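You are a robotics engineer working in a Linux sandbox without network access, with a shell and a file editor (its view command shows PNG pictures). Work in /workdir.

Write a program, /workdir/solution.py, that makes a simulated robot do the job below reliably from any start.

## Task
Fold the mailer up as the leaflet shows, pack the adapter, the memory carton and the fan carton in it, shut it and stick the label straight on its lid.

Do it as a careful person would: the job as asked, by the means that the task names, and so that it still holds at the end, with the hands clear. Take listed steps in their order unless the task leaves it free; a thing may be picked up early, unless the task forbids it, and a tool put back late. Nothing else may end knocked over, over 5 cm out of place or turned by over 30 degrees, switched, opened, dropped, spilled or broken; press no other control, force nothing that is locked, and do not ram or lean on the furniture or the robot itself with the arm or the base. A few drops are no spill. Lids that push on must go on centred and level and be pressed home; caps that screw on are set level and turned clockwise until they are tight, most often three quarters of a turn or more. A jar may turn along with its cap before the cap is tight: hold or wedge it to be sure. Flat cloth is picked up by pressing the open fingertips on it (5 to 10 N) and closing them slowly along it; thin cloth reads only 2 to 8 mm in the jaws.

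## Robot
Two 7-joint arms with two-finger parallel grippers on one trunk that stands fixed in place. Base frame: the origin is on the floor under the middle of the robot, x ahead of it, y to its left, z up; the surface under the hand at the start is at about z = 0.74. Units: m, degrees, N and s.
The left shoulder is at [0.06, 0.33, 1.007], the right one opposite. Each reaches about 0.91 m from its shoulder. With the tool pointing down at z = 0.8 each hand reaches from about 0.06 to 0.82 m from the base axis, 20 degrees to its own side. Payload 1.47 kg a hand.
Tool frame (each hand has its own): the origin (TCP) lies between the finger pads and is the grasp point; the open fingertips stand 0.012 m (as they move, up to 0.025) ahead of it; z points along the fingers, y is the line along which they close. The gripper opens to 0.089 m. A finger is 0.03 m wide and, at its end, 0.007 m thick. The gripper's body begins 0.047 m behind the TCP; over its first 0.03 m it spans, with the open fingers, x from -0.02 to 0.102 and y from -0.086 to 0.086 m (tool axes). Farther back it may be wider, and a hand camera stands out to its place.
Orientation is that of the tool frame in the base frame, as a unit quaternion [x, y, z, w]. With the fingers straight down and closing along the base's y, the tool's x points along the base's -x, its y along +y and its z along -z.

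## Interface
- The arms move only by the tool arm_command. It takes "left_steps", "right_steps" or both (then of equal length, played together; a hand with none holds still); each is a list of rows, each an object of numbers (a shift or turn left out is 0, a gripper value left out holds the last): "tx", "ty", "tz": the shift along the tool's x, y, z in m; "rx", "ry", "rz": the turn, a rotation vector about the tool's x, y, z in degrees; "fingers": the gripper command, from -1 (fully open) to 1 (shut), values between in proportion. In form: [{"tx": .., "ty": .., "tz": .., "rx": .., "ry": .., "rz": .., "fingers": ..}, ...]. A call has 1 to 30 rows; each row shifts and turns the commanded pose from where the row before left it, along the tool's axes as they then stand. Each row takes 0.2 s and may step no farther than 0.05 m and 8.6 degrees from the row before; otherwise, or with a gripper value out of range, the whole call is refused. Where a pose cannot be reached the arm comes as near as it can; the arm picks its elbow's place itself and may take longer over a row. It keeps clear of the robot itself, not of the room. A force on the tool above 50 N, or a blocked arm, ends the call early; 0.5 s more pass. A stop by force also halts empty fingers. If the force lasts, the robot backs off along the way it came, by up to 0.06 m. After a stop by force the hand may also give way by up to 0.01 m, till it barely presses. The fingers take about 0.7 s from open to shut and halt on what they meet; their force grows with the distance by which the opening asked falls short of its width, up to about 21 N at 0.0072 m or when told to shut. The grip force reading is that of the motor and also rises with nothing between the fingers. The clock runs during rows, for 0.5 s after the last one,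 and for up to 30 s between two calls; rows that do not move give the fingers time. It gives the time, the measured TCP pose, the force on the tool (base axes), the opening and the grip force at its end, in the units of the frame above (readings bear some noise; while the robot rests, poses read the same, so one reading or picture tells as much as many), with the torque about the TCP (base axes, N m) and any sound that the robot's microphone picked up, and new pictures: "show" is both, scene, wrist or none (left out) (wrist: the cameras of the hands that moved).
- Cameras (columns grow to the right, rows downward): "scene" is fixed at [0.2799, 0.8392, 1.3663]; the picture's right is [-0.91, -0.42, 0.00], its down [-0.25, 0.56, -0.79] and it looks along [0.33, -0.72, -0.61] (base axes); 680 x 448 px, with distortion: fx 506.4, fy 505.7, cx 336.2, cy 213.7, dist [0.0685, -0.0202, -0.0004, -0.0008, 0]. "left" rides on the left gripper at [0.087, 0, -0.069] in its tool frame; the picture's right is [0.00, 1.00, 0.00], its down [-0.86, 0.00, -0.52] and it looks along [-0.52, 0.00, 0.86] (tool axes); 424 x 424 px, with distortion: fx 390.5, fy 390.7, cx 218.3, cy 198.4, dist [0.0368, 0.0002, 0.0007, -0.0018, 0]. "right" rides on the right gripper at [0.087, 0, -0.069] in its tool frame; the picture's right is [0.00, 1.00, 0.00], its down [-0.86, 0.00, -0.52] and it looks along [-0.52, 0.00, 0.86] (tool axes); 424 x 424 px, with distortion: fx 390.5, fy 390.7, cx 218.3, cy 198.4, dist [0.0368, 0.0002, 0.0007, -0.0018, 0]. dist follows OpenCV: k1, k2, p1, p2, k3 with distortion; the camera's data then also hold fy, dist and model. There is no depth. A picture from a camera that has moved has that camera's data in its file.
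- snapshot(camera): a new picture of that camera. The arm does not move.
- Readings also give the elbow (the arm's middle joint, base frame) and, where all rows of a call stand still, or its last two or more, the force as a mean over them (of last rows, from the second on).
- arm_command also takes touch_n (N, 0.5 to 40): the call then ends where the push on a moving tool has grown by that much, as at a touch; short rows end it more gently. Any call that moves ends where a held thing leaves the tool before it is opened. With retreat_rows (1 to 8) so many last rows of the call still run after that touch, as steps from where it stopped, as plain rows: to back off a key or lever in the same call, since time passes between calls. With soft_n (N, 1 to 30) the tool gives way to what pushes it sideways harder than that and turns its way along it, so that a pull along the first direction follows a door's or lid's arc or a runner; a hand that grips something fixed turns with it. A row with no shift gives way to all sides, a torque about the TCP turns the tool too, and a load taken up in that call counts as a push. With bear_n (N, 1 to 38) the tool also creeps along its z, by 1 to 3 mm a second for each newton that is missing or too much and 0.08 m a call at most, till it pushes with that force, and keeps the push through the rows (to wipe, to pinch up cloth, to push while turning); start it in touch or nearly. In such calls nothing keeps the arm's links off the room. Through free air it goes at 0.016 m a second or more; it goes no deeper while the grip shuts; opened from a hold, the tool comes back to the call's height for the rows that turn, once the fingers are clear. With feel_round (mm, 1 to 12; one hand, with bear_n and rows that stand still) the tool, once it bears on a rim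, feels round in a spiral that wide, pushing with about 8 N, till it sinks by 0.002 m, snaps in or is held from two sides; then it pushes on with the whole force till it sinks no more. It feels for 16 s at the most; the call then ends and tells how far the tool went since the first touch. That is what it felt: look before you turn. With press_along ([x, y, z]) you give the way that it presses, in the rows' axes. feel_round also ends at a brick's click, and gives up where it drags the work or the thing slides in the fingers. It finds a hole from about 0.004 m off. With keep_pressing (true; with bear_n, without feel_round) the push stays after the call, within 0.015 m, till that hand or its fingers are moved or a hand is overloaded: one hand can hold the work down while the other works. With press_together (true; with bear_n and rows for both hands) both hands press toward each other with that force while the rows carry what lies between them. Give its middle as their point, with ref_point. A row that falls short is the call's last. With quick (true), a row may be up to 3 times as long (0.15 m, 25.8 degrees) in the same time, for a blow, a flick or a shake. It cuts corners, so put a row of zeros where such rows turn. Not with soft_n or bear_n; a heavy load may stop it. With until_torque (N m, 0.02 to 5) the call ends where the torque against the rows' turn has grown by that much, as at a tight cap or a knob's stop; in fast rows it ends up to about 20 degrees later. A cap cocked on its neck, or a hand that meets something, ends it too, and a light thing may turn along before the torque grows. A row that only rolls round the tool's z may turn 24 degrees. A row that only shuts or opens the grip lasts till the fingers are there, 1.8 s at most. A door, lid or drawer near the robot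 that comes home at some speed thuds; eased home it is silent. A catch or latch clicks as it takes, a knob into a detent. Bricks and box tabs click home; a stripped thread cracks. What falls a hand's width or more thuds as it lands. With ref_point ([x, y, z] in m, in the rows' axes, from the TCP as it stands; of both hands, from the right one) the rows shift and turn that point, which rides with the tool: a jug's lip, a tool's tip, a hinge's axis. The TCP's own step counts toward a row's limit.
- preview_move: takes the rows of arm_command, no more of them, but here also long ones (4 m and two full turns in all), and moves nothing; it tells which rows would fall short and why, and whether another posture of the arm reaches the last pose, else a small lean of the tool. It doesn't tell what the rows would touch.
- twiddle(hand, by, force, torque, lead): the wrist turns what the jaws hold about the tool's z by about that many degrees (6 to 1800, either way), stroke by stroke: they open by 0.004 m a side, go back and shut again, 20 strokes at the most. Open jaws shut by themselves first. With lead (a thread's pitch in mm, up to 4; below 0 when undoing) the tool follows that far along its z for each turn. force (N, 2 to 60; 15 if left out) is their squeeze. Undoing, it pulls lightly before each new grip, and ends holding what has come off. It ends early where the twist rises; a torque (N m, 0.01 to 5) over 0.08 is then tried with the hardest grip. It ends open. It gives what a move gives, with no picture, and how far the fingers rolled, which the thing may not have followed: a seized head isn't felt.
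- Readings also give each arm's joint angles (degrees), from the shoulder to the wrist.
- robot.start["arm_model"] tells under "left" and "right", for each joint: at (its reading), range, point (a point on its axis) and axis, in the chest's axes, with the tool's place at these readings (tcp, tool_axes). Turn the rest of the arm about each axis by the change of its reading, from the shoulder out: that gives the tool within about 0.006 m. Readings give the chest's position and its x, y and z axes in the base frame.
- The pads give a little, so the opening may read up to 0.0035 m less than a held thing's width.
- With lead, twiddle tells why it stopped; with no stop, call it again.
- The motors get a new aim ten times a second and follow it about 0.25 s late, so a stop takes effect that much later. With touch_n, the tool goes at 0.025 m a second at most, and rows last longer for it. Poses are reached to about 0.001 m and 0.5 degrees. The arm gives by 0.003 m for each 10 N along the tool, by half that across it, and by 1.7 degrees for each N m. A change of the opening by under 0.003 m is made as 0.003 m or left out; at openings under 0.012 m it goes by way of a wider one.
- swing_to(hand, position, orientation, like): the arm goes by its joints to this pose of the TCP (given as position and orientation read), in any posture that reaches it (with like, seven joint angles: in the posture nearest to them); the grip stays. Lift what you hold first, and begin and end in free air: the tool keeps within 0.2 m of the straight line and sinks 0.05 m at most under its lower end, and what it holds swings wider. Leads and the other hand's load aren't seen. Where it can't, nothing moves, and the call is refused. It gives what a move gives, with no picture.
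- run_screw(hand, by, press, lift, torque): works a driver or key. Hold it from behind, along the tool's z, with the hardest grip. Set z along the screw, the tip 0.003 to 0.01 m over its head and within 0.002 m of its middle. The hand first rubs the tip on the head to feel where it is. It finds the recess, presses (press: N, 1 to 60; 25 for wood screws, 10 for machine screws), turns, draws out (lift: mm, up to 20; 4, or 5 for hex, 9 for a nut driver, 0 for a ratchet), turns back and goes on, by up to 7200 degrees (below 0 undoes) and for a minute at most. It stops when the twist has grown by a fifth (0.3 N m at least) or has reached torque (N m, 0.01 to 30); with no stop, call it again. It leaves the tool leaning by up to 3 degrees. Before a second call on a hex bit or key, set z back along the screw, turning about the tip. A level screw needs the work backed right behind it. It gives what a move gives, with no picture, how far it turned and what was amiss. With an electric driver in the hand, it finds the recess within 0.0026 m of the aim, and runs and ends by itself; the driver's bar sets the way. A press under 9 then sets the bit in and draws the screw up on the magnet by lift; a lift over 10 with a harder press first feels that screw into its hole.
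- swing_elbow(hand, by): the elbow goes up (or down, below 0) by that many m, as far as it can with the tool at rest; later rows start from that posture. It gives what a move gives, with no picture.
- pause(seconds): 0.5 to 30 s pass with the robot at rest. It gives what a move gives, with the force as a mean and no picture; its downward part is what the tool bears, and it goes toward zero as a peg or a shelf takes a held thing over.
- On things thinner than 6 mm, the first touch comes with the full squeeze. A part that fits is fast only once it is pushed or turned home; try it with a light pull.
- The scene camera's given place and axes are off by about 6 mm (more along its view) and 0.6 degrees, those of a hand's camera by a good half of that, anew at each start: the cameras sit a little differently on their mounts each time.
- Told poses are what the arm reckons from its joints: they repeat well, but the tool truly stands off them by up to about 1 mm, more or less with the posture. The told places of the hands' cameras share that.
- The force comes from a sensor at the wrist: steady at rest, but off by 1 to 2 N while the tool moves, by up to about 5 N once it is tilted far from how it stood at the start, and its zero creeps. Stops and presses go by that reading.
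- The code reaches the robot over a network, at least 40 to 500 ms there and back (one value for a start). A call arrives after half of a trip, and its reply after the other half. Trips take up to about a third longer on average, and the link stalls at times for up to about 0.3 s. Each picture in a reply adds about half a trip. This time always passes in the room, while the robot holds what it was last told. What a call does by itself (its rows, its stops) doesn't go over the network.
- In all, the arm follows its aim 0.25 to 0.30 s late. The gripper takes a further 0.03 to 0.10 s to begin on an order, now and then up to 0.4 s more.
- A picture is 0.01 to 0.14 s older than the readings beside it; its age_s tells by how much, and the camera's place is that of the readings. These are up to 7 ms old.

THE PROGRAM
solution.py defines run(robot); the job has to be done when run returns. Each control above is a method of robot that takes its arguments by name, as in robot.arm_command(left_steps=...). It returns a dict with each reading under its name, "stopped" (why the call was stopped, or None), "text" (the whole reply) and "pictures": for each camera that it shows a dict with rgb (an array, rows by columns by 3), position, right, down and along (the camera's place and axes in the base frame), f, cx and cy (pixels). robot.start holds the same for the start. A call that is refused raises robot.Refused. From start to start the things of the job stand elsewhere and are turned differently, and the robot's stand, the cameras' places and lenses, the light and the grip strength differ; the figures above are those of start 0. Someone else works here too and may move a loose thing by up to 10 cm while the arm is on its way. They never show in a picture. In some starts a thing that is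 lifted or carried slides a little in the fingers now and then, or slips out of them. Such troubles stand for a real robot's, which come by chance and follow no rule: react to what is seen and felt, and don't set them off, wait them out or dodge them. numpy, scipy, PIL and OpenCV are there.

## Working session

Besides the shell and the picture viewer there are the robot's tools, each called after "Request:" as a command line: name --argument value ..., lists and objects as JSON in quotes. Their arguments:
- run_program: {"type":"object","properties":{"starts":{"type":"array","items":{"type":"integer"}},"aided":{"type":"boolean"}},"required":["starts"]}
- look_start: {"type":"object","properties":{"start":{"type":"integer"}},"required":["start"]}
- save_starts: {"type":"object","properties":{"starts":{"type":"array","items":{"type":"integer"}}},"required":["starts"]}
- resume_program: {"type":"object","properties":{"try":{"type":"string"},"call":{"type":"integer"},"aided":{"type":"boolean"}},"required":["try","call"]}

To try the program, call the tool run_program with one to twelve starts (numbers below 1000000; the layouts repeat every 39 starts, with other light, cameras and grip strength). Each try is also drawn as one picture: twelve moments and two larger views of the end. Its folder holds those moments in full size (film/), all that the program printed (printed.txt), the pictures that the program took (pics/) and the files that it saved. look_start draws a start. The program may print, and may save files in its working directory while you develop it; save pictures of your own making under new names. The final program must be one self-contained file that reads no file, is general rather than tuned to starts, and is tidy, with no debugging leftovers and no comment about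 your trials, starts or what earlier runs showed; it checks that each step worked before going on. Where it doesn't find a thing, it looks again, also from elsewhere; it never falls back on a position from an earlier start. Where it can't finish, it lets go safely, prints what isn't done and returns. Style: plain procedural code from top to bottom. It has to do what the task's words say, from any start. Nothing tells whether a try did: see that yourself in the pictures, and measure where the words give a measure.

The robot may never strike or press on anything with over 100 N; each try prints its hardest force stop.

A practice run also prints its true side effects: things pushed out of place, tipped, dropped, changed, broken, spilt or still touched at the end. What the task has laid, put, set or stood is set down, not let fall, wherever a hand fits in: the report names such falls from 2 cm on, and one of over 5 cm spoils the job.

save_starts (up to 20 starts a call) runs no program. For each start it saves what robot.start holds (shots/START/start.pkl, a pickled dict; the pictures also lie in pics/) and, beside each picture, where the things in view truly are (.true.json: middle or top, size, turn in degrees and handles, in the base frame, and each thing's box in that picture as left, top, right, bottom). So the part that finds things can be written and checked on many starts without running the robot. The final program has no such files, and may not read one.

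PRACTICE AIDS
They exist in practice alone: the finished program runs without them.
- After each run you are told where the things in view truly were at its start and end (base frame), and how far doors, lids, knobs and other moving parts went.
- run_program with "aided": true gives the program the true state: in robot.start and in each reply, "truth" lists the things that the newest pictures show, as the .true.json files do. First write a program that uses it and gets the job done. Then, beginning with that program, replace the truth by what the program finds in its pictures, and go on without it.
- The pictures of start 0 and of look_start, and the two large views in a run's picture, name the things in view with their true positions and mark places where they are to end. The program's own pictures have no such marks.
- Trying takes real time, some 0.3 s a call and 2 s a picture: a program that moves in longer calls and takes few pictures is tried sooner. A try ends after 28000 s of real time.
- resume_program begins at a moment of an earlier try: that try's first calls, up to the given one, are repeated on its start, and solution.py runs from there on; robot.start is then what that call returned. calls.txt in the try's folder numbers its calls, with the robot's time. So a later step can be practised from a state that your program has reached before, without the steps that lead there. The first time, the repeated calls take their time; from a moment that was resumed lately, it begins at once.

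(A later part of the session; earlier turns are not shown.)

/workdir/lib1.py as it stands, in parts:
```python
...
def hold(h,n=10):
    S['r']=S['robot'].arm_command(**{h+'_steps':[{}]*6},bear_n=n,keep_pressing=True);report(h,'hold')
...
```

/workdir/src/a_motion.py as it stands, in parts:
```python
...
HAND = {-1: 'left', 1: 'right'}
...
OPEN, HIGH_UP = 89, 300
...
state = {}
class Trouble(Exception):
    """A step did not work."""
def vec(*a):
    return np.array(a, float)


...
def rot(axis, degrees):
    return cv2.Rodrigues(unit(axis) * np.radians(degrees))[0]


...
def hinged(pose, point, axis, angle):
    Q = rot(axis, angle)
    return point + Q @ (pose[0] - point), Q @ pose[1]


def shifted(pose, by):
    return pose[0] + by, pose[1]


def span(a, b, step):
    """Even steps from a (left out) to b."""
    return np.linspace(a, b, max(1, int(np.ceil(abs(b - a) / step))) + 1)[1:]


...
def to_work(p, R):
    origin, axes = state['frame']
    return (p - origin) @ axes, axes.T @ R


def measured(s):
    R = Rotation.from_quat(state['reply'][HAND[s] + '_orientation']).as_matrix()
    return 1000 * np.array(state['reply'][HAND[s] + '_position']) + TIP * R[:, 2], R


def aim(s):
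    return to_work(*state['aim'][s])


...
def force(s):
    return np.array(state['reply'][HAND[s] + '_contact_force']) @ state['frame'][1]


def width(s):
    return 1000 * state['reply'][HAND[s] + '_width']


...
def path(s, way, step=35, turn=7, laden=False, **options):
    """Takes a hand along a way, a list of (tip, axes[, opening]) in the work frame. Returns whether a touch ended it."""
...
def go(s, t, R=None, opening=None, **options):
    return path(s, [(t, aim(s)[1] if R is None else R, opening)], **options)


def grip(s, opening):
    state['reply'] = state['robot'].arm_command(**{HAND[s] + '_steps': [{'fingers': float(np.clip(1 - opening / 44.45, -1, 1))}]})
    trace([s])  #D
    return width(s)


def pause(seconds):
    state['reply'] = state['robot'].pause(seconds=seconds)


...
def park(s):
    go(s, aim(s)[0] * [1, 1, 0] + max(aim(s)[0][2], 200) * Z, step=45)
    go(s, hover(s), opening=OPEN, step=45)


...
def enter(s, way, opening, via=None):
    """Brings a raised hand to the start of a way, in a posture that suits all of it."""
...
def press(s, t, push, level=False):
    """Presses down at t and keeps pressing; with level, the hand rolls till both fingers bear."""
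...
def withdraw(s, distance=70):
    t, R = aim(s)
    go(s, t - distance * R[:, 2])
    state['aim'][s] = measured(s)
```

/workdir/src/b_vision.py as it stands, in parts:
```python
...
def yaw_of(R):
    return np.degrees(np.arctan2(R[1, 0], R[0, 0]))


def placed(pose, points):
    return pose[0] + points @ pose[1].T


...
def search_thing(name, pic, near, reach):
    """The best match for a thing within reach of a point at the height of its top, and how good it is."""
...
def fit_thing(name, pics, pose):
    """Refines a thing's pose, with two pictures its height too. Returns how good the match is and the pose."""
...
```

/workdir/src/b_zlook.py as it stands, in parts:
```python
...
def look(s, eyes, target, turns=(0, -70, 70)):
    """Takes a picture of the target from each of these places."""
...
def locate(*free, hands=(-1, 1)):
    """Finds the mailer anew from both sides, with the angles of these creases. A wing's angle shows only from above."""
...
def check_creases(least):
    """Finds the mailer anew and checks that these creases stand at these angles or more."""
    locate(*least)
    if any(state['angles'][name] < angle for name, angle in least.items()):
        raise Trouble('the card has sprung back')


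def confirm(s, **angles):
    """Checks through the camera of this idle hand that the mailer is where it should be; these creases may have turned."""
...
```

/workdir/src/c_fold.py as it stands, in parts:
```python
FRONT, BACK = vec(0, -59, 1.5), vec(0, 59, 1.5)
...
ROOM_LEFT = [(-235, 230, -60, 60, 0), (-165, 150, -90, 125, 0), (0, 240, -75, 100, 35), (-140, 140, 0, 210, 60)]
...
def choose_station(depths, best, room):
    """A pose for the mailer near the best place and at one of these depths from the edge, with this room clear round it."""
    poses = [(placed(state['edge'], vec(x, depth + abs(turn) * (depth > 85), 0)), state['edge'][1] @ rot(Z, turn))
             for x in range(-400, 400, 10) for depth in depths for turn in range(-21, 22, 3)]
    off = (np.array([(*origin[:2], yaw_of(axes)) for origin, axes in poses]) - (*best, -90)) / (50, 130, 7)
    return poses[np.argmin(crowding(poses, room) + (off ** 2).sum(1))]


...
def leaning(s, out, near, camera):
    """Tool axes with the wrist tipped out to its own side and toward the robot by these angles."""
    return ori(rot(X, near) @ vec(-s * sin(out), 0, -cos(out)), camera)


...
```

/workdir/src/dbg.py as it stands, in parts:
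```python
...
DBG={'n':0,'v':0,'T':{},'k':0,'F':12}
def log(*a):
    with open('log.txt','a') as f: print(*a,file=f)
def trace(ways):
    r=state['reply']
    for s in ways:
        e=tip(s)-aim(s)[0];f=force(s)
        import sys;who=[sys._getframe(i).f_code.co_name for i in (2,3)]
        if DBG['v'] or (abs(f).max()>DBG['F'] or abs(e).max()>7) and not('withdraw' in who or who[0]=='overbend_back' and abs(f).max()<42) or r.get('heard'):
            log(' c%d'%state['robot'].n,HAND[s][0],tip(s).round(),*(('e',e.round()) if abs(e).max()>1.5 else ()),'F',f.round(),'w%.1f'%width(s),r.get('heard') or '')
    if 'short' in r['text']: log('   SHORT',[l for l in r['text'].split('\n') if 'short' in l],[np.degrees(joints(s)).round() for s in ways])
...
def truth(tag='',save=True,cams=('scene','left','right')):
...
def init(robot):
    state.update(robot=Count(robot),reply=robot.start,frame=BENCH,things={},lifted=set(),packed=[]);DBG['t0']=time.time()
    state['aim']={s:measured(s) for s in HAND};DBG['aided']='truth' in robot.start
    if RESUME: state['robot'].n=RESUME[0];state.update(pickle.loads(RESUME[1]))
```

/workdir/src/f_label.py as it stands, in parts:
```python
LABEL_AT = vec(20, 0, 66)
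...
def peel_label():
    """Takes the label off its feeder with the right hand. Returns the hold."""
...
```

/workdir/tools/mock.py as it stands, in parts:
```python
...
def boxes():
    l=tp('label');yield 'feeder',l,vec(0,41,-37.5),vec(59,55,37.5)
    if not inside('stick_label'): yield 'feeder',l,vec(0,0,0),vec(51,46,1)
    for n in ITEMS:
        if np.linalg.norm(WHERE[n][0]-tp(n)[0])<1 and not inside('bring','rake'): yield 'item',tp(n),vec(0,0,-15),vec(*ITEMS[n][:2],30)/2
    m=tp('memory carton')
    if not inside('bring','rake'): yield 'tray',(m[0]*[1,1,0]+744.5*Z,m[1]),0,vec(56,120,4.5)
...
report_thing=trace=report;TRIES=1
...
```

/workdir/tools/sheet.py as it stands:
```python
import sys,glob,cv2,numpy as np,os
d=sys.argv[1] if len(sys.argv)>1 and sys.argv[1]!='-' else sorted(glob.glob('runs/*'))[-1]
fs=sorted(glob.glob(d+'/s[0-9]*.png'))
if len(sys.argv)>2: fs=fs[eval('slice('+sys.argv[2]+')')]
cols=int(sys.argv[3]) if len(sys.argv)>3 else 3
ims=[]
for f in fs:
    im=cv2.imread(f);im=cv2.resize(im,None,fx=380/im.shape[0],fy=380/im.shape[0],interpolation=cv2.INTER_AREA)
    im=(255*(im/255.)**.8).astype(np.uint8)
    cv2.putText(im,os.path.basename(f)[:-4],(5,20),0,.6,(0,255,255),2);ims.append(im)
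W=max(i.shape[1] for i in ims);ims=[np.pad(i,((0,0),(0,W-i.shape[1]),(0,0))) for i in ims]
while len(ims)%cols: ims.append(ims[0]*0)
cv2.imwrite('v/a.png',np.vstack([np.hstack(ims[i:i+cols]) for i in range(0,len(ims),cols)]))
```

View /workdir/v/a.png

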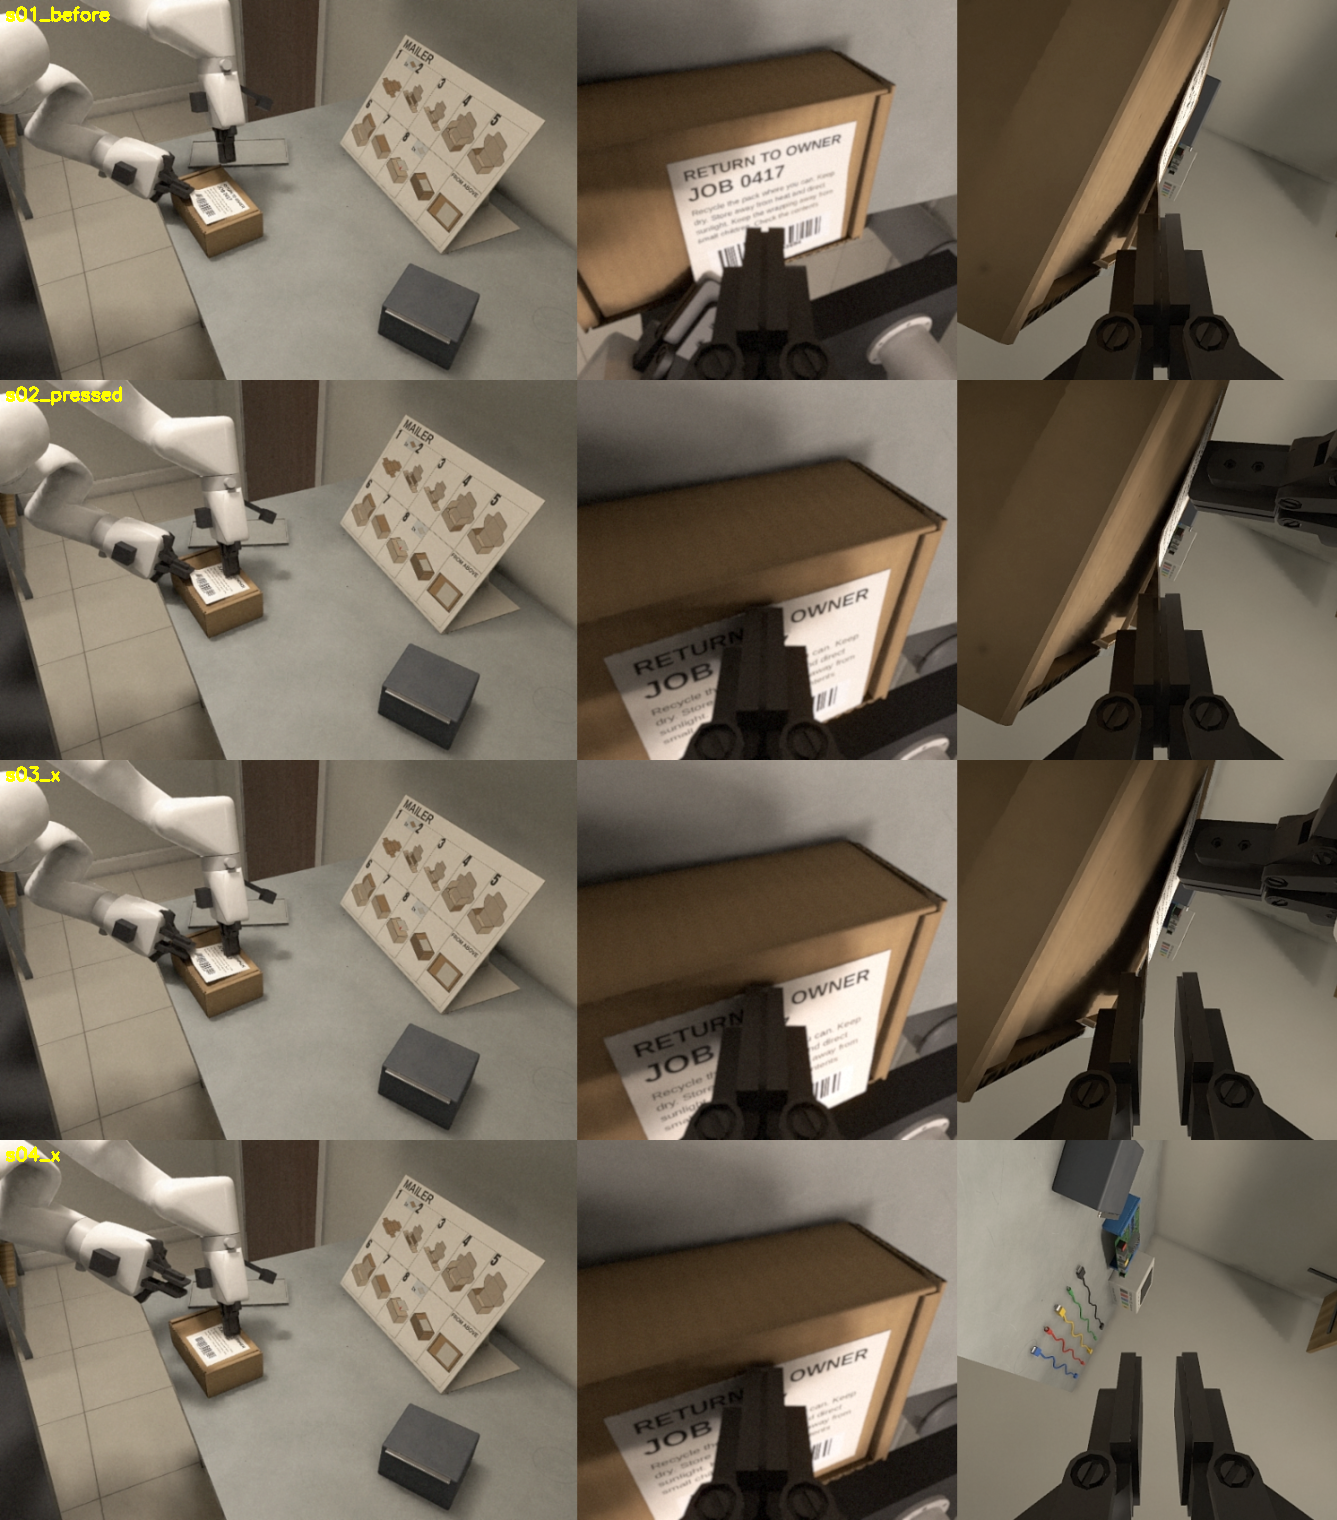

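```bash
cd /workdir && cat > r2.py <<'E'

def run(robot):
    state.clear()
    init(robot); state['aim'] = {s: measured(s) for s in HAND};DBG['v']=1
    trace(HAND);T=truth('now'); log(T.get('label'))
    t,R=aim(1);t=t-[0,2,5]
    for k in (15,40):
        go(1,t+5*Z-k*R[:,2]);trace([-1]);T=truth('now'); log(T.get('label'))
E
./mk r2.py 089_start31 512
```

```text
(no output)
```

Request:
resume_program --try "089_start31" --call 539 --aided true

```text
start 31: the program ran to its end; ended at 1017 s after 11 calls; force stops 0; side effects: post label is still touched; post box lid is still touched; picture: runs/091_start31/film.png
truly, at the start (base frame, m): mailer middle [0.534, -0.151, 0.741], turned -101.0 degrees; adapter middle [0.592, 0.186, 0.758], turned 63.0 degrees; mailer inside top [0.538, -0.151, 0.743], turned -101.0 degrees; memory carton middle [0.66, 0.151, 0.754], turned 63.0 degrees; fan carton middle [0.732, 0.114, 0.755], turned 63.0 degrees; label middle [0.665, -0.487, 0.815], turned -64.0 degrees; mailer right front ear middle [0.424, -0.247, 0.741], turned to -0.0 degrees (shut 90.0, open 0.0); mailer front wall middle [0.446, -0.133, 0.741], turned to 0.0 degrees (shut 90.0, open 0.0); mailer right outer wall middle [0.51, -0.273, 0.741], turned to -0.0 degrees (shut 90.0, open 0.0); mailer right wall top middle [0.503, -0.307, 0.741], turned to 0.0 degrees (shut 90.0, open 0.0); mailer right inner wall middle [0.497, -0.341, 0.741], turned to 0.0 degrees (shut 90.0, open 0.0); mailer left inner wall middle [0.572, 0.04, 0.741], turned to 0.0 degrees (shut 90.0, open 0.0); mailer left front ear middle [0.469, -0.019, 0.741], turned to -0.0 degrees (shut 90.0, open 0.0); mailer right back ear middle [0.599, -0.282, 0.741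], turned to 0.0 degrees (shut 90.0, open 0.0); mailer left wall top middle [0.565, 0.006, 0.741], turned to 0.0 degrees (shut 90.0, open 0.0); mailer back wall middle [0.623, -0.168, 0.741], turned to -0.0 degrees (shut 90.0, open 0.0)
truly, at the end (base frame, m): mailer middle [0.515, -0.047, 0.741], turned -90.0 degrees; label middle [0.514, -0.069, 0.804], turned -90.0 degrees; mailer lid middle [0.516, -0.047, 0.802], turned to 91.5 degrees (shut 90.0, open 0.0); mailer back wall middle [0.574, -0.047, 0.773], turned to 90.8 degrees (shut 90.0, open 0.0); mailer right wall top middle [0.516, -0.137, 0.805], turned to 89.4 degrees (shut 90.0, open 0.0); mailer right lid wing middle [0.517, -0.127, 0.779], turned to 94.2 degrees (shut 90.0, open 0.0); mailer left wall top middle [0.515, 0.043, 0.804], turned to 90.6 degrees (shut 90.0, open 0.0); mailer front wall middle [0.456, -0.047, 0.773], turned to 89.4 degrees (shut 90.0, open 0.0); mailer tuck flap middle [0.459, -0.047, 0.772], turned to 88.1 degrees (shut 90.0, open 0.0); mailer right inner wall middle [0.516, -0.133, 0.774], turned to 90.0 degrees (shut 90.0, open 0.0); mailer right outer wall middle [0.516, -0.141, 0.773], turned to 89.6 degrees (shut 90.0, open 0.0); mailer left inner wall middle [0.515, 0.039, 0.773], turned to 88.7 degrees (shut 90.0, open 0.0); mailer left outer wall middle [0.515, 0.046, 0.773], turned to 89.6 degrees (shut 90.0, open 0.0); grey work tray middle [0.665, 0.148, 0.744], turned 63.0 degrees; mailer leaflet middle [0.97, -0.167, 0.873], turned -98.0 degrees; label feeder middle [0.698, -0.471, 0.777], turned -65.0 degrees
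truly, parts that move: mailer right front ear turns from 90 (shut) to 0 (open) degrees: -0 at the start, -0 to -0 on the way, -0 at the end; mailer front wall turns from 90 (shut) to 0 (open) degrees: 0 at the start, 0 to 89.4 on the way, 89.4 at the end; mailer right outer wall turns from 90 (shut) to 0 (open) degrees: -0 at the start, -0 to 89.6 on the way, 89.6 at the end; mailer right wall top turns from 90 (shut) to 0 (open) degrees: 0 at the start, 0 to 89.4 on the way, 89.4 at the end; mailer right inner wall turns from 90 (shut) to 0 (open) degrees: 0 at the start, 0 to 90 on the way, 90 at the end; mailer left inner wall turns from 90 (shut) to 0 (open) degrees: 0 at the start, 0 to 88.7 on the way, 88.7 at the end; mailer left front ear turns from 90 (shut) to 0 (open) degrees: -0 at the start, -0 to -0 on the way, -0 at the end; mailer right back ear turns from 90 (shut) to 0 (open) degrees: 0 at the start, 0 to 0 on the way, 0 at the end
```

```bash
cd /workdir && ./lg; python3 tools/sheet.py - 0,4,1 1
```

```text
--- 091_start31
 c512 l [21 32 69] F [-2 -1 8] w0.0 
 c512 r [-14 -39 85] F [-2 -2 -2] w12.0 
 # 1 now BW=91 FW=89 L=91 LIW=89 LLW=95 LOW=90 LWT=91 RIW=90 RLW=94 ROW=90 RWT=89 TF=88 [-2 0 1] 0 0
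{'name': 'label', 'centre': [0.516, -0.071, 0.814], 'size': [0.102, 0.092, 0.0], 'yaw': -90.0, 'tilt': 15, 'foot_top_z': [0.804, 0.824]}
 c516 r [-25 -50 90] F [-1 -1 -2] w12.0 
 c516 l [21 32 69] F [-2 -1 8] w0.0 
 # 2 now BW=91 FW=89 L=92 LIW=89 LOW=90 LWT=91 RIW=90 RLW=94 ROW=90 RWT=89 TF=88 [-2 0 1] 0 0
{'name': 'label', 'centre': [0.514, -0.069, 0.804], 'size': [0.102, 0.092, 0.0], 'yaw': -90.0, 'tilt': 2, 'foot_top_z': [0.802, 0.806]}
 c520 r [-45 -65 96] F [-2 -1 -2] w12.0 
 c520 l [21 32 69] F [-2 -1 8] w0.0 
 # 3 now BW=91 FW=89 L=92 LIW=89 LOW=90 LWT=91 RIW=90 RLW=94 ROW=90 RWT=89 TF=88 [-2 0 1] 0 0
{'name': 'label', 'centre': [0.514, -0.069, 0.804], 'size': [0.102, 0.092, 0.0], 'yaw': -90.0, 'tilt': 2, 'foot_top_z': [0.802, 0.806]}
```

View /workdir/v/a.png

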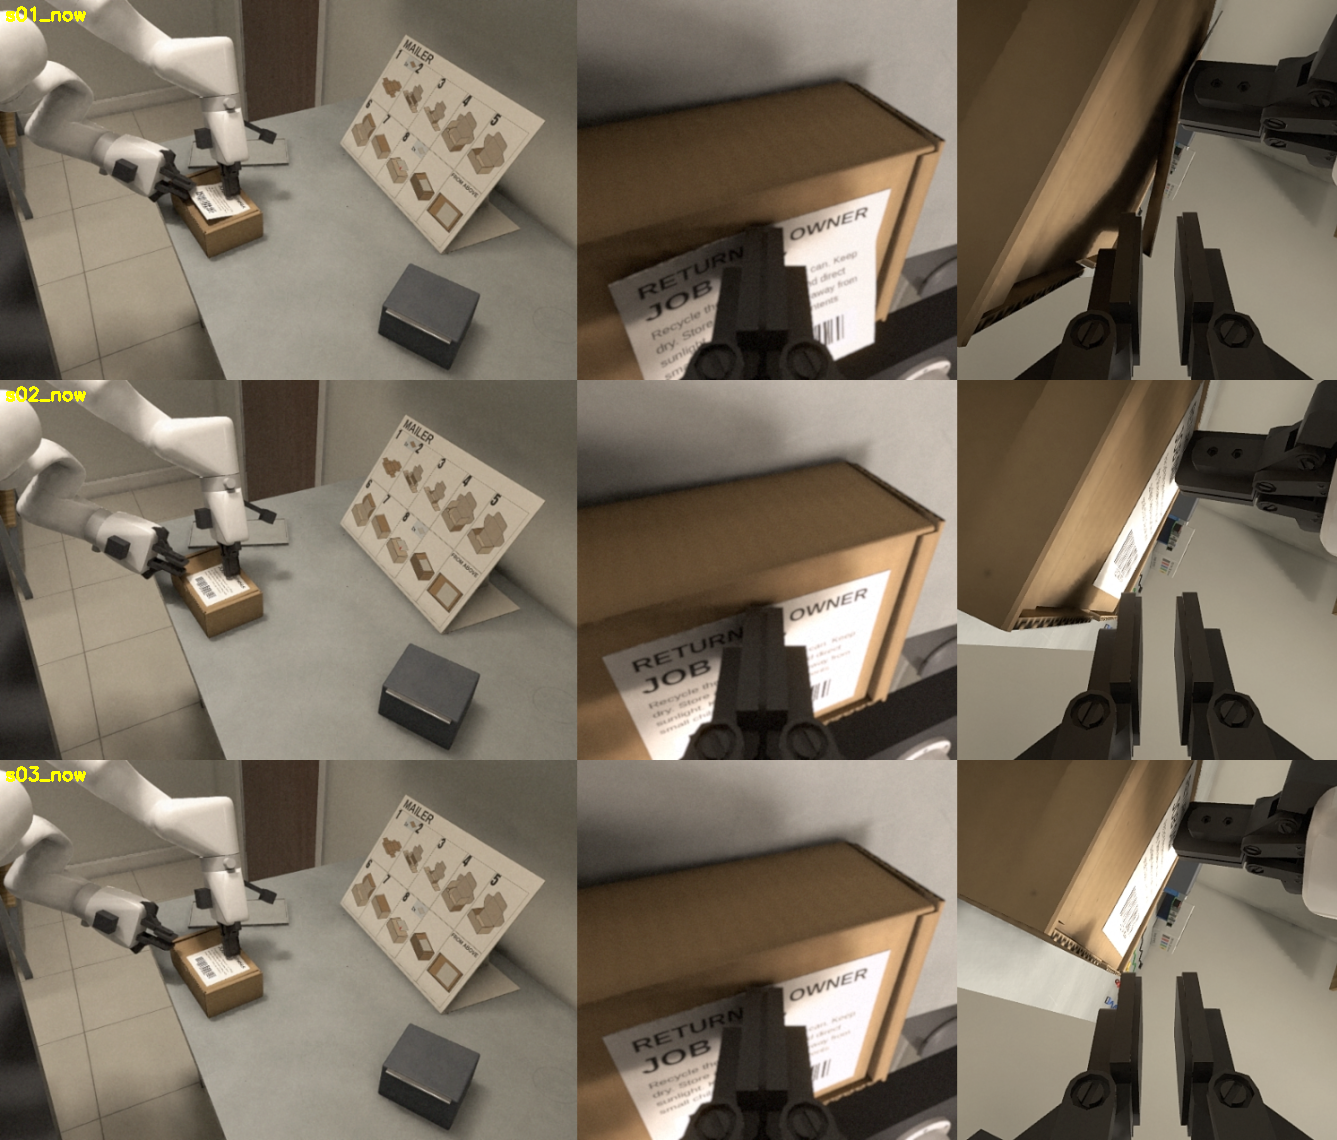

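```bash
cd /workdir && cat > r2.py <<'E'

def run(robot):
    state.clear()
    init(robot); state['aim'] = {s: measured(s) for s in HAND};DBG['v']=1
    trace(HAND);T=truth('now'); log(T.get('label'),T.get('mailer'),T.get('mailer left inner wall'))
E
./mk r2.py 089_start31 512
```

```text
(no output)
```

Request:
resume_program --try "089_start31" --call 540 --aided true

```text
start 31: the program ran to its end; ended at 1016 s after 3 calls; force stops 0; side effects: post label is still touched; post box lid is still touched; picture: runs/092_start31/film.png
truly, at the start (base frame, m): mailer middle [0.534, -0.151, 0.741], turned -101.0 degrees; adapter middle [0.592, 0.186, 0.758], turned 63.0 degrees; mailer inside top [0.538, -0.151, 0.743], turned -101.0 degrees; memory carton middle [0.66, 0.151, 0.754], turned 63.0 degrees; fan carton middle [0.732, 0.114, 0.755], turned 63.0 degrees; label middle [0.665, -0.487, 0.815], turned -64.0 degrees; mailer right front ear middle [0.424, -0.247, 0.741], turned to -0.0 degrees (shut 90.0, open 0.0); mailer front wall middle [0.446, -0.133, 0.741], turned to 0.0 degrees (shut 90.0, open 0.0); mailer right outer wall middle [0.51, -0.273, 0.741], turned to -0.0 degrees (shut 90.0, open 0.0); mailer right wall top middle [0.503, -0.307, 0.741], turned to 0.0 degrees (shut 90.0, open 0.0); mailer right inner wall middle [0.497, -0.341, 0.741], turned to 0.0 degrees (shut 90.0, open 0.0); mailer left inner wall middle [0.572, 0.04, 0.741], turned to 0.0 degrees (shut 90.0, open 0.0); mailer left front ear middle [0.469, -0.019, 0.741], turned to -0.0 degrees (shut 90.0, open 0.0); mailer right back ear middle [0.599, -0.282, 0.741], turned to 0.0 degrees (shut 90.0, open 0.0); mailer left wall top middle [0.565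, 0.006, 0.741], turned to 0.0 degrees (shut 90.0, open 0.0); mailer back wall middle [0.623, -0.168, 0.741], turned to -0.0 degrees (shut 90.0, open 0.0)
truly, at the end (base frame, m): mailer middle [0.515, -0.047, 0.741], turned -90.0 degrees; label middle [0.45, -0.13, 0.921], turned -127.0 degrees; mailer lid middle [0.516, -0.047, 0.802], turned to 91.5 degrees (shut 90.0, open 0.0); mailer back wall middle [0.574, -0.047, 0.773], turned to 90.8 degrees (shut 90.0, open 0.0); mailer right wall top middle [0.516, -0.137, 0.805], turned to 89.4 degrees (shut 90.0, open 0.0); mailer right lid wing middle [0.517, -0.127, 0.779], turned to 94.2 degrees (shut 90.0, open 0.0); mailer right inner wall middle [0.516, -0.133, 0.774], turned to 90.0 degrees (shut 90.0, open 0.0); mailer right outer wall middle [0.516, -0.141, 0.773], turned to 89.6 degrees (shut 90.0, open 0.0); mailer front wall middle [0.456, -0.047, 0.773], turned to 89.3 degrees (shut 90.0, open 0.0); mailer left wall top middle [0.515, 0.043, 0.804], turned to 90.6 degrees (shut 90.0, open 0.0); mailer left inner wall middle [0.515, 0.039, 0.773], turned to 88.7 degrees (shut 90.0, open 0.0); mailer left outer wall middle [0.515, 0.046, 0.773], turned to 89.6 degrees (shut 90.0, open 0.0); grey work tray middle [0.665, 0.148, 0.744], turned 63.0 degrees; mailer leaflet middle [0.97, -0.167, 0.873], turned -98.0 degrees; label feeder middle [0.698, -0.471, 0.777], turned -65.0 degrees
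truly, parts that move: mailer right front ear turns from 90 (shut) to 0 (open) degrees: -0 at the start, -0 to -0 on the way, -0 at the end; mailer front wall turns from 90 (shut) to 0 (open) degrees: 0 at the start, 0 to 89.3 on the way, 89.3 at the end; mailer right outer wall turns from 90 (shut) to 0 (open) degrees: -0 at the start, -0 to 89.6 on the way, 89.6 at the end; mailer right wall top turns from 90 (shut) to 0 (open) degrees: 0 at the start, 0 to 89.4 on the way, 89.4 at the end; mailer right inner wall turns from 90 (shut) to 0 (open) degrees: 0 at the start, 0 to 90 on the way, 90 at the end; mailer left inner wall turns from 90 (shut) to 0 (open) degrees: 0 at the start, 0 to 88.7 on the way, 88.7 at the end; mailer left front ear turns from 90 (shut) to 0 (open) degrees: -0 at the start, -0 to -0 on the way, -0 at the end; mailer right back ear turns from 90 (shut) to 0 (open) degrees: 0 at the start, 0 to 0 on the way, 0 at the end
```

```bash
cd /workdir && ./lg; ./mk r2.py 089_start1 209
```

```text
--- 092_start31
 c512 l [21 32 68] F [-2 -2 8] w0.0 
 c512 r [66 -64 241] F [-2 -1 -2] w12.0 
 # 1 now BW=91 FW=89 L=92 LIW=89 LOW=90 LWT=91 RIW=90 RLW=94 ROW=90 RWT=89 TF=88 [-2 0 1] 0 0
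{'name': 'label', 'centre': [0.45, -0.13, 0.921], 'size': [0.102, 0.092, 0.0], 'yaw': -127.0, 'tilt': 81, 'foot_top_z': [0.858, 0.985]} {'name': 'mailer', 'centre': [0.515, -0.047, 0.741], 'size': [0.186, 0.118, 0.003], 'yaw': -90.0, 'tilt'
```

Request:
resume_program --try "089_start1" --call 240 --aided true

```text
start 1: the program ran to its end; ended at 459 s after 3 calls; force stops 0; side effects: post box front is still touched; picture: runs/093_start1/film.png
truly, at the start (base frame, m): mailer middle [0.487, -0.04, 0.741], turned -63.0 degrees; adapter middle [0.724, 0.233, 0.758], turned -99.0 degrees; mailer inside top [0.491, -0.038, 0.743], turned -63.0 degrees; memory carton middle [0.649, 0.245, 0.754], turned -99.0 degrees; fan carton middle [0.569, 0.258, 0.755], turned -99.0 degrees; label middle [0.58, -0.322, 0.815], turned -108.0 degrees; mailer right front ear middle [0.46, -0.184, 0.741], turned to -0.0 degrees (shut 90.0, open 0.0); mailer front wall middle [0.407, -0.081, 0.741], turned to 0.0 degrees (shut 90.0, open 0.0); mailer right outer wall middle [0.544, -0.151, 0.741], turned to -0.0 degrees (shut 90.0, open 0.0); mailer right wall top middle [0.56, -0.183, 0.741], turned to 0.0 degrees (shut 90.0, open 0.0); mailer right inner wall middle [0.575, -0.213, 0.741], turned to 0.0 degrees (shut 90.0, open 0.0); mailer left inner wall middle [0.399, 0.133, 0.741], turned to 0.0 degrees (shut 90.0, open 0.0); mailer left wall top middle [0.414, 0.102, 0.741], turned to 0.0 degrees (shut 90.0, open 0.0); mailer left outer wall middle [0.43, 0.071, 0.741], turned to -0.0 degrees (shut 90.0, open 0.0); mailer right back ear middle [0.619, -0.103, 0.741], turned to 0.0 degrees (shut 90.0, open 0.0); label feeder middle [0.615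, -0.334, 0.777], turned -108.0 degrees
truly, at the end (base frame, m): mailer middle [0.455, -0.053, 0.757], turned -99.0 degrees; adapter middle [0.724, 0.233, 0.758], turned -99.0 degrees; mailer inside top [0.459, -0.054, 0.758], turned -99.0 degrees; memory carton middle [0.649, 0.245, 0.754], turned -99.0 degrees; fan carton middle [0.569, 0.258, 0.755], turned -99.0 degrees; label middle [0.58, -0.322, 0.815], turned -108.0 degrees; mailer right front ear middle [0.379, -0.16, 0.794], turned to -1.2 degrees (shut 90.0, open 0.0); mailer front wall middle [0.397, -0.045, 0.799], turned to 79.6 degrees (shut 90.0, open 0.0); mailer left inner wall middle [0.485, 0.139, 0.764], turned to -0.1 degrees (shut 90.0, open 0.0); mailer right outer wall middle [0.436, -0.176, 0.754], turned to 0.7 degrees (shut 90.0, open 0.0); mailer left wall top middle [0.48, 0.105, 0.763], turned to 0.1 degrees (shut 90.0, open 0.0); mailer right wall top middle [0.43, -0.211, 0.753], turned to 1.0 degrees (shut 90.0, open 0.0); mailer back wall middle [0.519, -0.064, 0.778], turned to 87.9 degrees (shut 90.0, open 0.0); mailer left front ear middle [0.437, 0.039, 0.801], turned to 90.1 degrees (shut 90.0, open 0.0); mailer right back ear middle [0.514, -0.177, 0.77], turned to -29.8 degrees (shut 90.0, open 0.0); mailer right lid wing middle [0.521, -0.174, 0.861], turned to 0.3 degrees (shut 90.0, open 0.0)
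truly, parts that move: mailer right front ear turns from 90 (shut) to 0 (open) degrees: -0 at the start, -1.4 to -0 on the way, -1.2 at the end; mailer front wall turns from 90 (shut) to 0 (open) degrees: 0 at the start, 0 to 125.3 on the way, 79.6 at the end; mailer right outer wall turns from 90 (shut) to 0 (open) degrees: -0 at the start, -0 to 0.7 on the way, 0.7 at the end; mailer right wall top turns from 90 (shut) to 0 (open) degrees: 0 at the start, -0.1 to 1 on the way, 1 at the end; mailer right inner wall turns from 90 (shut) to 0 (open) degrees: 0 at the start, 0 to 0.1 on the way, 0.1 at the end; mailer left inner wall turns from 90 (shut) to 0 (open) degrees: 0 at the start, -0.1 to 0.1 on the way, -0.1 at the end; mailer left wall top turns from 90 (shut) to 0 (open) degrees: 0 at the start, 0 to 0.5 on the way, 0.1 at the end; mailer left outer wall turns from 90 (shut) to 0 (open) degrees: -0 at the start, -0 to 0.4 on the way, 0 at the end
```

```bash
cd /workdir && cat runs/093*/log.txt; python3 - <<'E'
import cv2,numpy as np
fs=['runs/092_start31/s01_now.png','runs/093_start1/s01_now.png']
cv2.imwrite('v/a.png',cv2.resize((255*(np.vstack([cv2.imread(f) for f in fs])/255.)**.8).astype(np.uint8),None,fx=.9,fy=.9))
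E
```

```text
 c209 l [-239.  -20.   55.] F [ 0.  0. -1.] w0.0 
 c209 r [ 59. -60.  62.] F [-0. -0. -0.] w2.9 
  # 1 now BW=88 FW=80 LFE=90 RBE=-30 [15. -2. 17.] -0 11
{'name': 'label', 'centre': [0.58, -0.322, 0.815], 'size': [0.102, 0.092, 0.0], 'yaw': -108.0, 'tilt': 0, 'foot_top_z': [0.814, 0.816]} {'name': 'mailer', 'centre': [0.455, -0.053, 0.757], 'size': [0.186, 0.118, 0.003], 'yaw': -99.0, 'tilt': 11, 'foot_top_z': [0.742, 0.772]} {'name': 'mailer left inner wall', 'centre': [0.485, 0.139, 0.764], 'handles': [[0.489, 0.162, 0.765]], 'moves': 'turns', 'axis': [0.97, -0.15, -0.18], 'pivot': [0.48, 0.108, 0.763], 'now': -0.1, 'shut_open': [90.0, 0.0]}
```

View /workdir/v/a.png

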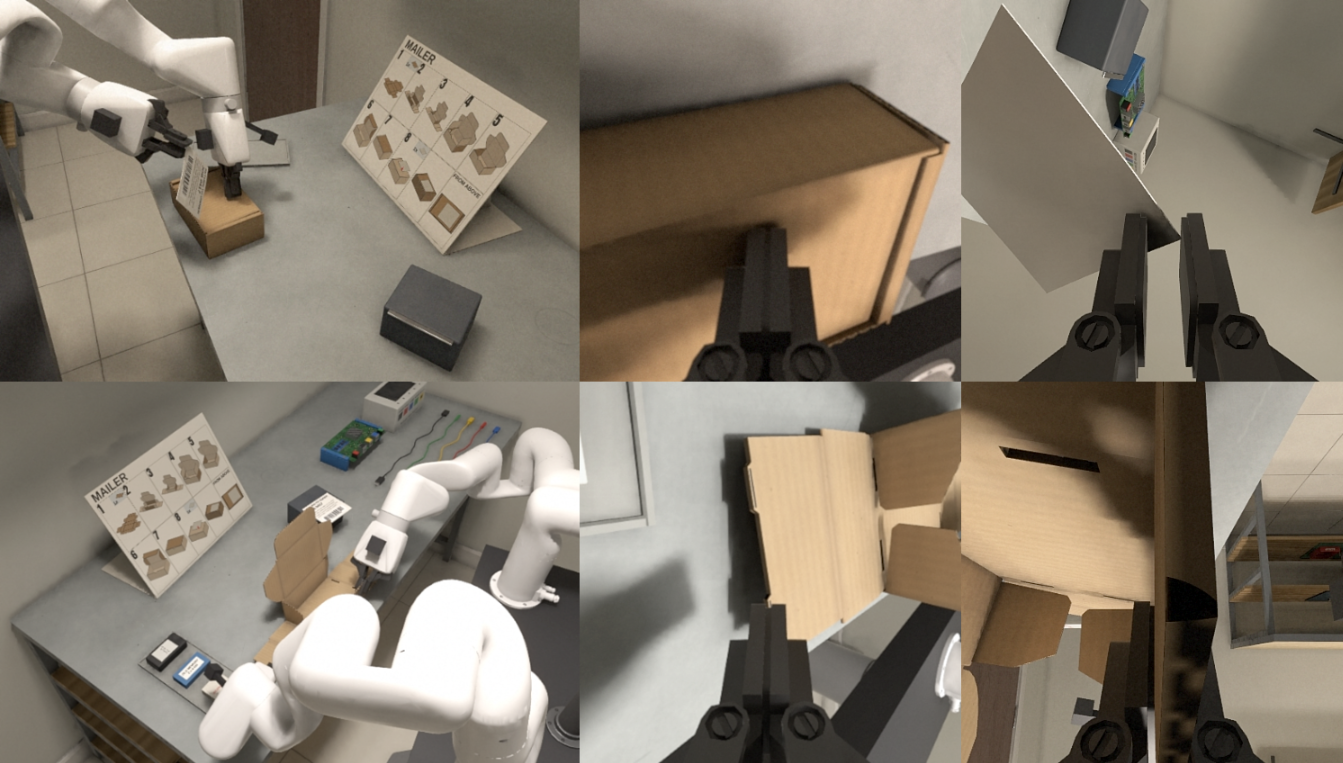

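```bash
cd /workdir && cat > r2.py <<'E'

def run(robot):
    state.clear()
    init(robot); state['aim'] = {s: measured(s) for s in HAND}
    state['frame']=choose_station(range(90, 200, 10), (490, 50), ROOM_LEFT)
    held=aim(1)
    def show(tag):
        pause(1);r=state['reply'];M=np.array(r['right_torque'])@state['frame'][1];F=force(1)
        T=truth(tag,False,('scene',));w=T.get('mailer left inner wall')
        log(tag,'F',F,'M',(1000*M).round(),'edge z',w and round(1000*w['handles'][0][2]-740))
    show('down90')
    for lean,pivot,tipped in ((24,227,12),(30,227,12),(16,227,12),(24,300,10),(0,227,12),(0,160,14)):
        h=hinged(held,FRONT,X,lean);go(1,*h,turn=4);show('lean%d'%lean)
        go(1,*hinged(h,pivot*X,Y,tipped),turn=3);show('tip%d'%pivot)
        go(1,*h,turn=3)
    go(1,*held);show('end')
E
./mk r2.py 089_start1 209
```

```text
(no output)
```

Request:
resume_program --try "089_start1" --call 237 --aided true

```text
start 1: the program ran to its end; ended at 514 s after 47 calls; force stops 0; side effects: post box front is still touched; picture: runs/094_start1/film.png
truly, at the start (base frame, m): mailer middle [0.487, -0.04, 0.741], turned -63.0 degrees; adapter middle [0.724, 0.233, 0.758], turned -99.0 degrees; mailer inside top [0.491, -0.038, 0.743], turned -63.0 degrees; memory carton middle [0.649, 0.245, 0.754], turned -99.0 degrees; fan carton middle [0.569, 0.258, 0.755], turned -99.0 degrees; label middle [0.58, -0.322, 0.815], turned -108.0 degrees; mailer right front ear middle [0.46, -0.184, 0.741], turned to -0.0 degrees (shut 90.0, open 0.0); mailer front wall middle [0.407, -0.081, 0.741], turned to 0.0 degrees (shut 90.0, open 0.0); mailer right outer wall middle [0.544, -0.151, 0.741], turned to -0.0 degrees (shut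 90.0, open 0.0); mailer right wall top middle [0.56, -0.183, 0.741], turned to 0.0 degrees (shut 90.0, open 0.0); mailer right inner wall middle [0.575, -0.213, 0.741], turned to 0.0 degrees (shut 90.0, open 0.0); mailer left inner wall middle [0.399, 0.133, 0.741], turned to 0.0 degrees (shut 90.0, open 0.0); mailer left wall top middle [0.414, 0.102, 0.741], turned to 0.0 degrees (shut 90.0, open 0.0); mailer left outer wall middle [0.43, 0.071, 0.741], turned to -0.0 degrees (shut 90.0, open 0.0); mailer right back ear middle [0.619, -0.103, 0.741], turned to 0.0 degrees (shut 90.0, open 0.0); label feeder middle [0.615, -0.334, 0.777], turned -108.0 degrees
truly, at the end (base frame, m): mailer middle [0.459, -0.042, 0.742], turned -99.0 degrees; adapter middle [0.724, 0.233, 0.758], turned -99.0 degrees; mailer inside top [0.463, -0.043, 0.743], turned -99.0 degrees; memory carton middle [0.649, 0.245, 0.754], turned -99.0 degrees; fan carton middle [0.569, 0.258, 0.755], turned -99.0 degrees; label middle [0.58, -0.322, 0.815], turned -108.0 degrees; mailer front wall middle [0.4, -0.033, 0.773], turned to 89.5 degrees (shut 90.0, open 0.0); mailer right front ear middle [0.381, -0.147, 0.772], turned to -1.4 degrees (shut 90.0, open 0.0); mailer right outer wall middle [0.439, -0.166, 0.742], turned to 0.7 degrees (shut 90.0, open 0.0); mailer back wall middle [0.518, -0.052, 0.773], turned to 87.9 degrees (shut 90.0, open 0.0); mailer right lid wing middle [0.504, -0.156, 0.863], turned to 0.3 degrees (shut 90.0, open 0.0); mailer lid middle [0.521, -0.052, 0.862], turned to 0.3 degrees (shut 90.0, open 0.0); mailer right back ear middle [0.514, -0.165, 0.771], turned to -31.5 degrees (shut 90.0, open 0.0); mailer left front ear middle [0.441, 0.052, 0.772],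 turned to 90.1 degrees (shut 90.0, open 0.0); mailer right inner wall middle [0.428, -0.234, 0.744], turned to 1.3 degrees (shut 90.0, open 0.0); mailer left back ear middle [0.507, 0.042, 0.773], turned to 88.9 degrees (shut 90.0, open 0.0)
truly, parts that move: mailer right front ear turns from 90 (shut) to 0 (open) degrees: -0 at the start, -1.5 to -0 on the way, -1.4 at the end; mailer front wall turns from 90 (shut) to 0 (open) degrees: 0 at the start, 0 to 125.3 on the way, 89.5 at the end; mailer right outer wall turns from 90 (shut) to 0 (open) degrees: -0 at the start, -0 to 3.6 on the way, 0.7 at the end; mailer right wall top turns from 90 (shut) to 0 (open) degrees: 0 at the start, -0.1 to 5.7 on the way, 1.3 at the end; mailer right inner wall turns from 90 (shut) to 0 (open) degrees: 0 at the start, 0 to 3.5 on the way, 1.3 at the end; mailer left inner wall turns from 90 (shut) to 0 (open) degrees: 0 at the start, 0 to 0.1 on the way, 0.1 at the end; mailer left wall top turns from 90 (shut) to 0 (open) degrees: 0 at the start, 0 to 0.5 on the way, 0.5 at the end; mailer left outer wall turns from 90 (shut) to 0 (open) degrees: -0 at the start, -0 to 0.4 on the way, 0 at the end
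```

```bash
cd /workdir && ./lg
```

```text
--- 094_start1
 # 0 down90 BW=91 FW=89 LFE=90 RBE=-34 [0 0 2] 0 0
down90 F [-0.4 -0.2 0.2] M [143 -8 20] edge z None
 # 0 lean24 BW=90 FW=66 LFE=90 RBE=-34 [0 0 2] 0 0
lean24 F [0 -0.4 -0.2] M [51 59 10] edge z None
 # 0 tip227 BW=89 FW=55 LFE=90 RBE=-32 [15 5 20] -4 12
tip227 F [0.2 0 -0.1] M [-18 -13 50] edge z None
 c218 r [43 -73 39] e [0 0 7] F [1 0 10] w3.6 
 # 0 lean30 BW=88 FW=58 LFE=90 RBE=-32 [0 6 2] -1 0
lean30 F [0.9 -0.7 10.3] M [359 421 -50] edge z None
 # 0 tip227 BW=88 FW=56 LFE=90 RBE=-32 ROW=3 RWT=2 [5 5 35] -1 11
tip227 F [0.2 -0.2 -0.3] M [-33 -46 10] edge z None
 c225 r [44 -77 37] e [0 -1 7] F [4 -1 11] w3.2 
 c226 r [43 -68 41] e [0 0 8] F [3 0 15] w3.2 
 # 0 lean16 BW=88 FW=72 LFE=90 RBE=-32 RFE=-2 [0 5 2] -1 0
lean16 F [3.1 -0.3 14.7] M [353 390 -20] edge z None
 # 0 tip227 BW=88 FW=70 LFE=90 RBE=-32 RIW=3 ROW=2 RWT=4 [3 3 34] 0 12
tip227 F [0 -0.3 -0.1] M [59 -51 -20] edge z None
 c232 r [43 -69 42] e [0 0 8] F [1 -1 15] w3.2 
 c233 r [43 -74 39] e [-1 -1 8] F [2 -2 13] w3.2 
 # 0 lean24 BW=88 FW=64 LFE=90 RBE=-32 RFE=-2 [-1 4 2] 0 0
lean24 F [1.3 -1.4 12.9] M [332 336 40] edge z None
 # 0 tip300 BW=88 FW=56 LFE=90 RBE=-32 RFE=-2 ROW=4 RWT=2 [2 3 34] 0 13
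tip300 F [-0.3 -0.1 -0.3] M [13 -79 -20] edge z None
 c239 r [43 -74 39] e [-1 -1 8] F [2 -1 12] w3.2 
 c240 r [43 -57 44] e [0 2 9] F [0 2 17] w3.2 
 # 0 lean0 BW=88 FW=88 LFE=90 RBE=-32 RFE=-2 [-1 4 1] 0 0
lean0 F [-0.5 1.8 16.7] M [293 259 -60] edge z None
 # 0 tip227 BW=88 FW=84 LFE=90 RBE=-32 RIW=4 ROW=2 RWT=4 [3 -1 33] 0 12
tip227 F [0 -0.5 0.3] M [101 -65 -40] edge z None
 c246 r [44 -58 43] e [0 1 9] F [5 -1 15] w3.2 
 c247 r [44 -58 43] e [0 1 9] F [4 -1 15] w3.2 
 # 0 lean0 BW=88 FW=90 LFE=90 RBE=-32 [0 1 1] 0 0
lean0 F [4.1 -1 14.8] M [102 441 20] edge z None
 # 0 tip160 BW=88 FW=90 LFE=90 RBE=-32 RIW=3 ROW=2 RWT=6 [5 1 30] 0 11
tip160 F [-0.1 -0.6 2.1] M [67 -232 -20] edge z None
 c253 r [44 -59 43] e [0 0 9] F [5 -2 17] w2.9 
 c254 r [44 -59 43] e [0 0 9] F [4 -2 17] w2.9 
 # 0 end BW=88 FW=90 LFE=90 RBE=-32 [0 1 2] 0 0
end F [3.7 -1.5 17.1] M [53 434 -30] edge z None
```

```bash
cd /workdir && ./ed <<'E'
@c_fold
-20 * Y, 14
=>
-20 * Y, 13
@c_fold
(160, 31)
=>
(227, 31)
@e_lid
    check_creases({'lid': 85})
=>
    check_creases({'lid': 76})
@f_label
def lay_way(hold): ... def choose_pinch
=>
def lay_way(hold):
    """Poses that set the label's far edge on the lid and lower the rest, and poses that lead away."""
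    R = rot(X, -25) @ hold[1]
    way = [(LABEL_AT + hinged(hold, 45 * Y, X, -a)[0], R) for a in span(60, 9, 4)]
    return [shifted(way[0], 60 * Z)] + way, [shifted(way[-1], by - 40 * R[:, 2]) for by in (5 * Z, vec(110, 0, 150))]


def choose_pinch
@f_label
def stick_label(): ... END
=>
def dab(s, x, y):
    """Presses on one spot of the label."""
    go(s, LABEL_AT + [x, y, 12], step=15)
    if not go(s, LABEL_AT + [x, y, -14], touch_n=5):
        raise Trouble('the fingers felt no lid under the label')
    go(s, aim(s)[0] + 14 * Z)


def lay_label():
    """Lays the label's far edge on the lid, and holds it there with the left hand while the right one draws away from the glue."""
    if 'label' in state['lifted']:
        return
    go(-1, vec(-330, 30, HIGH_UP), step=45)
    way, away = lay_way(peel_label())
    try:
        confirm(-1)
    except Trouble:
        locate(hands=[-1])
    go(1, *way[0], step=20, laden=True)
    path(1, way, step=8)
    state['lifted'].add('label')
    t, R = LABEL_AT + 27 * Y, leaning(-1, 22, -8, Y)
    enter(-1, [(t - 70 * R[:, 2], R), (t, R)], 0, vec(-200, 60, HIGH_UP))
    dab(-1, -20, 30)
    dab(-1, 30, 30)
    press(-1, t, 11)
    go(1, aim(1)[0] + [0, 2, 5], opening=12)
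    go(1, *away[0], step=2)
    withdraw(-1)
    park(-1)
    go(1, *away[1])


def smooth_label():
    """Presses the label down all over and checks that it lies straight."""
    R = leaning(1, 22, -8, Y)
    enter(1, [(LABEL_AT - 70 * R[:, 2], R), (LABEL_AT, R)], 0)
    for y in (30, 0, -30):
        for x in (-5, -25, -47, 15, 37):
            dab(1, x, y)
    park(1)
    check_creases({'lid': 76})
    pic, = look(1, [LABEL_AT + [0, -20, 300]], LABEL_AT)
    truth('end', 1, ('right',))  #D
    score, pose = fit_thing('stuck label', [pic], search_thing('stuck label', pic, placed(state['frame'], LABEL_AT), 40)[1])
    report_thing('label', score, pose, pic, 1)  #D
    park(1)
    if score < 0.7 or abs((yaw_of(to_work(*pose)[1]) + 90) % 180 - 90) > 5:
        raise Trouble('the label does not lie straight on the lid')
@g_run
    ('stick the label on', stick_label),
=>
    ('lay the label on the lid', lay_label),
    ('press the label down straight', smooth_label),
@g_run
width(s) + 10)
=>
max(30, width(s) + 10))
E
sed -i "s/inside('stick_label')/inside('lay_label')/" tools/mock.py; tail -5 src/f_label.py; ./mk r1.py; ./mockall | grep -v ^Stopped | cut -c1-200
```

```text
    score, pose = fit_thing('stuck label', [pic], search_thing('stuck label', pic, placed(state['frame'], LABEL_AT), 40)[1])
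    report_thing('label', score, pose, pic, 1)  #D
    park(1)
    if score < 0.7 or abs((yaw_of(to_work(*pose)[1]) + 90) % 180 - 90) > 5:
        raise Trouble('the label does not lie straight on the lid')
1 crease_walls:ik1=0 roll_side:hand/feeder=4
3 rake rake-1:8.6 rake
4 look:arms=21 press:hand/feeder=1 roll_side:hand/feeder=7
7 rake-1:8.7 rake
10 fold_ears:hand/item=9
16 rake
17 look:arms=-5
20 press:hand/feeder=3
22 roll_side:hand/item=11 fold_side:arms=23
24 roll_side:hand/item=8 roll_side:hand/feeder=11
26 roll_side:hand/feeder=2
32 fold_ears:hand/item=8
34 roll_side:hand/feeder=10
38 press:hand/feeder=-1
```

```bash
cd /workdir && ./ed <<'E'
@g_run
                grip(s, max(30, width(s) + 10))
=>
                if width(s) > 1:
                    grip(s, max(30, width(s) + 10))
@dbg
    if not DBG['aided']: return {}
=>
    pass
E
./mk r1.py; rm -rf src_bak4; cp -r src src_bak4
```

```text
(no output)
```

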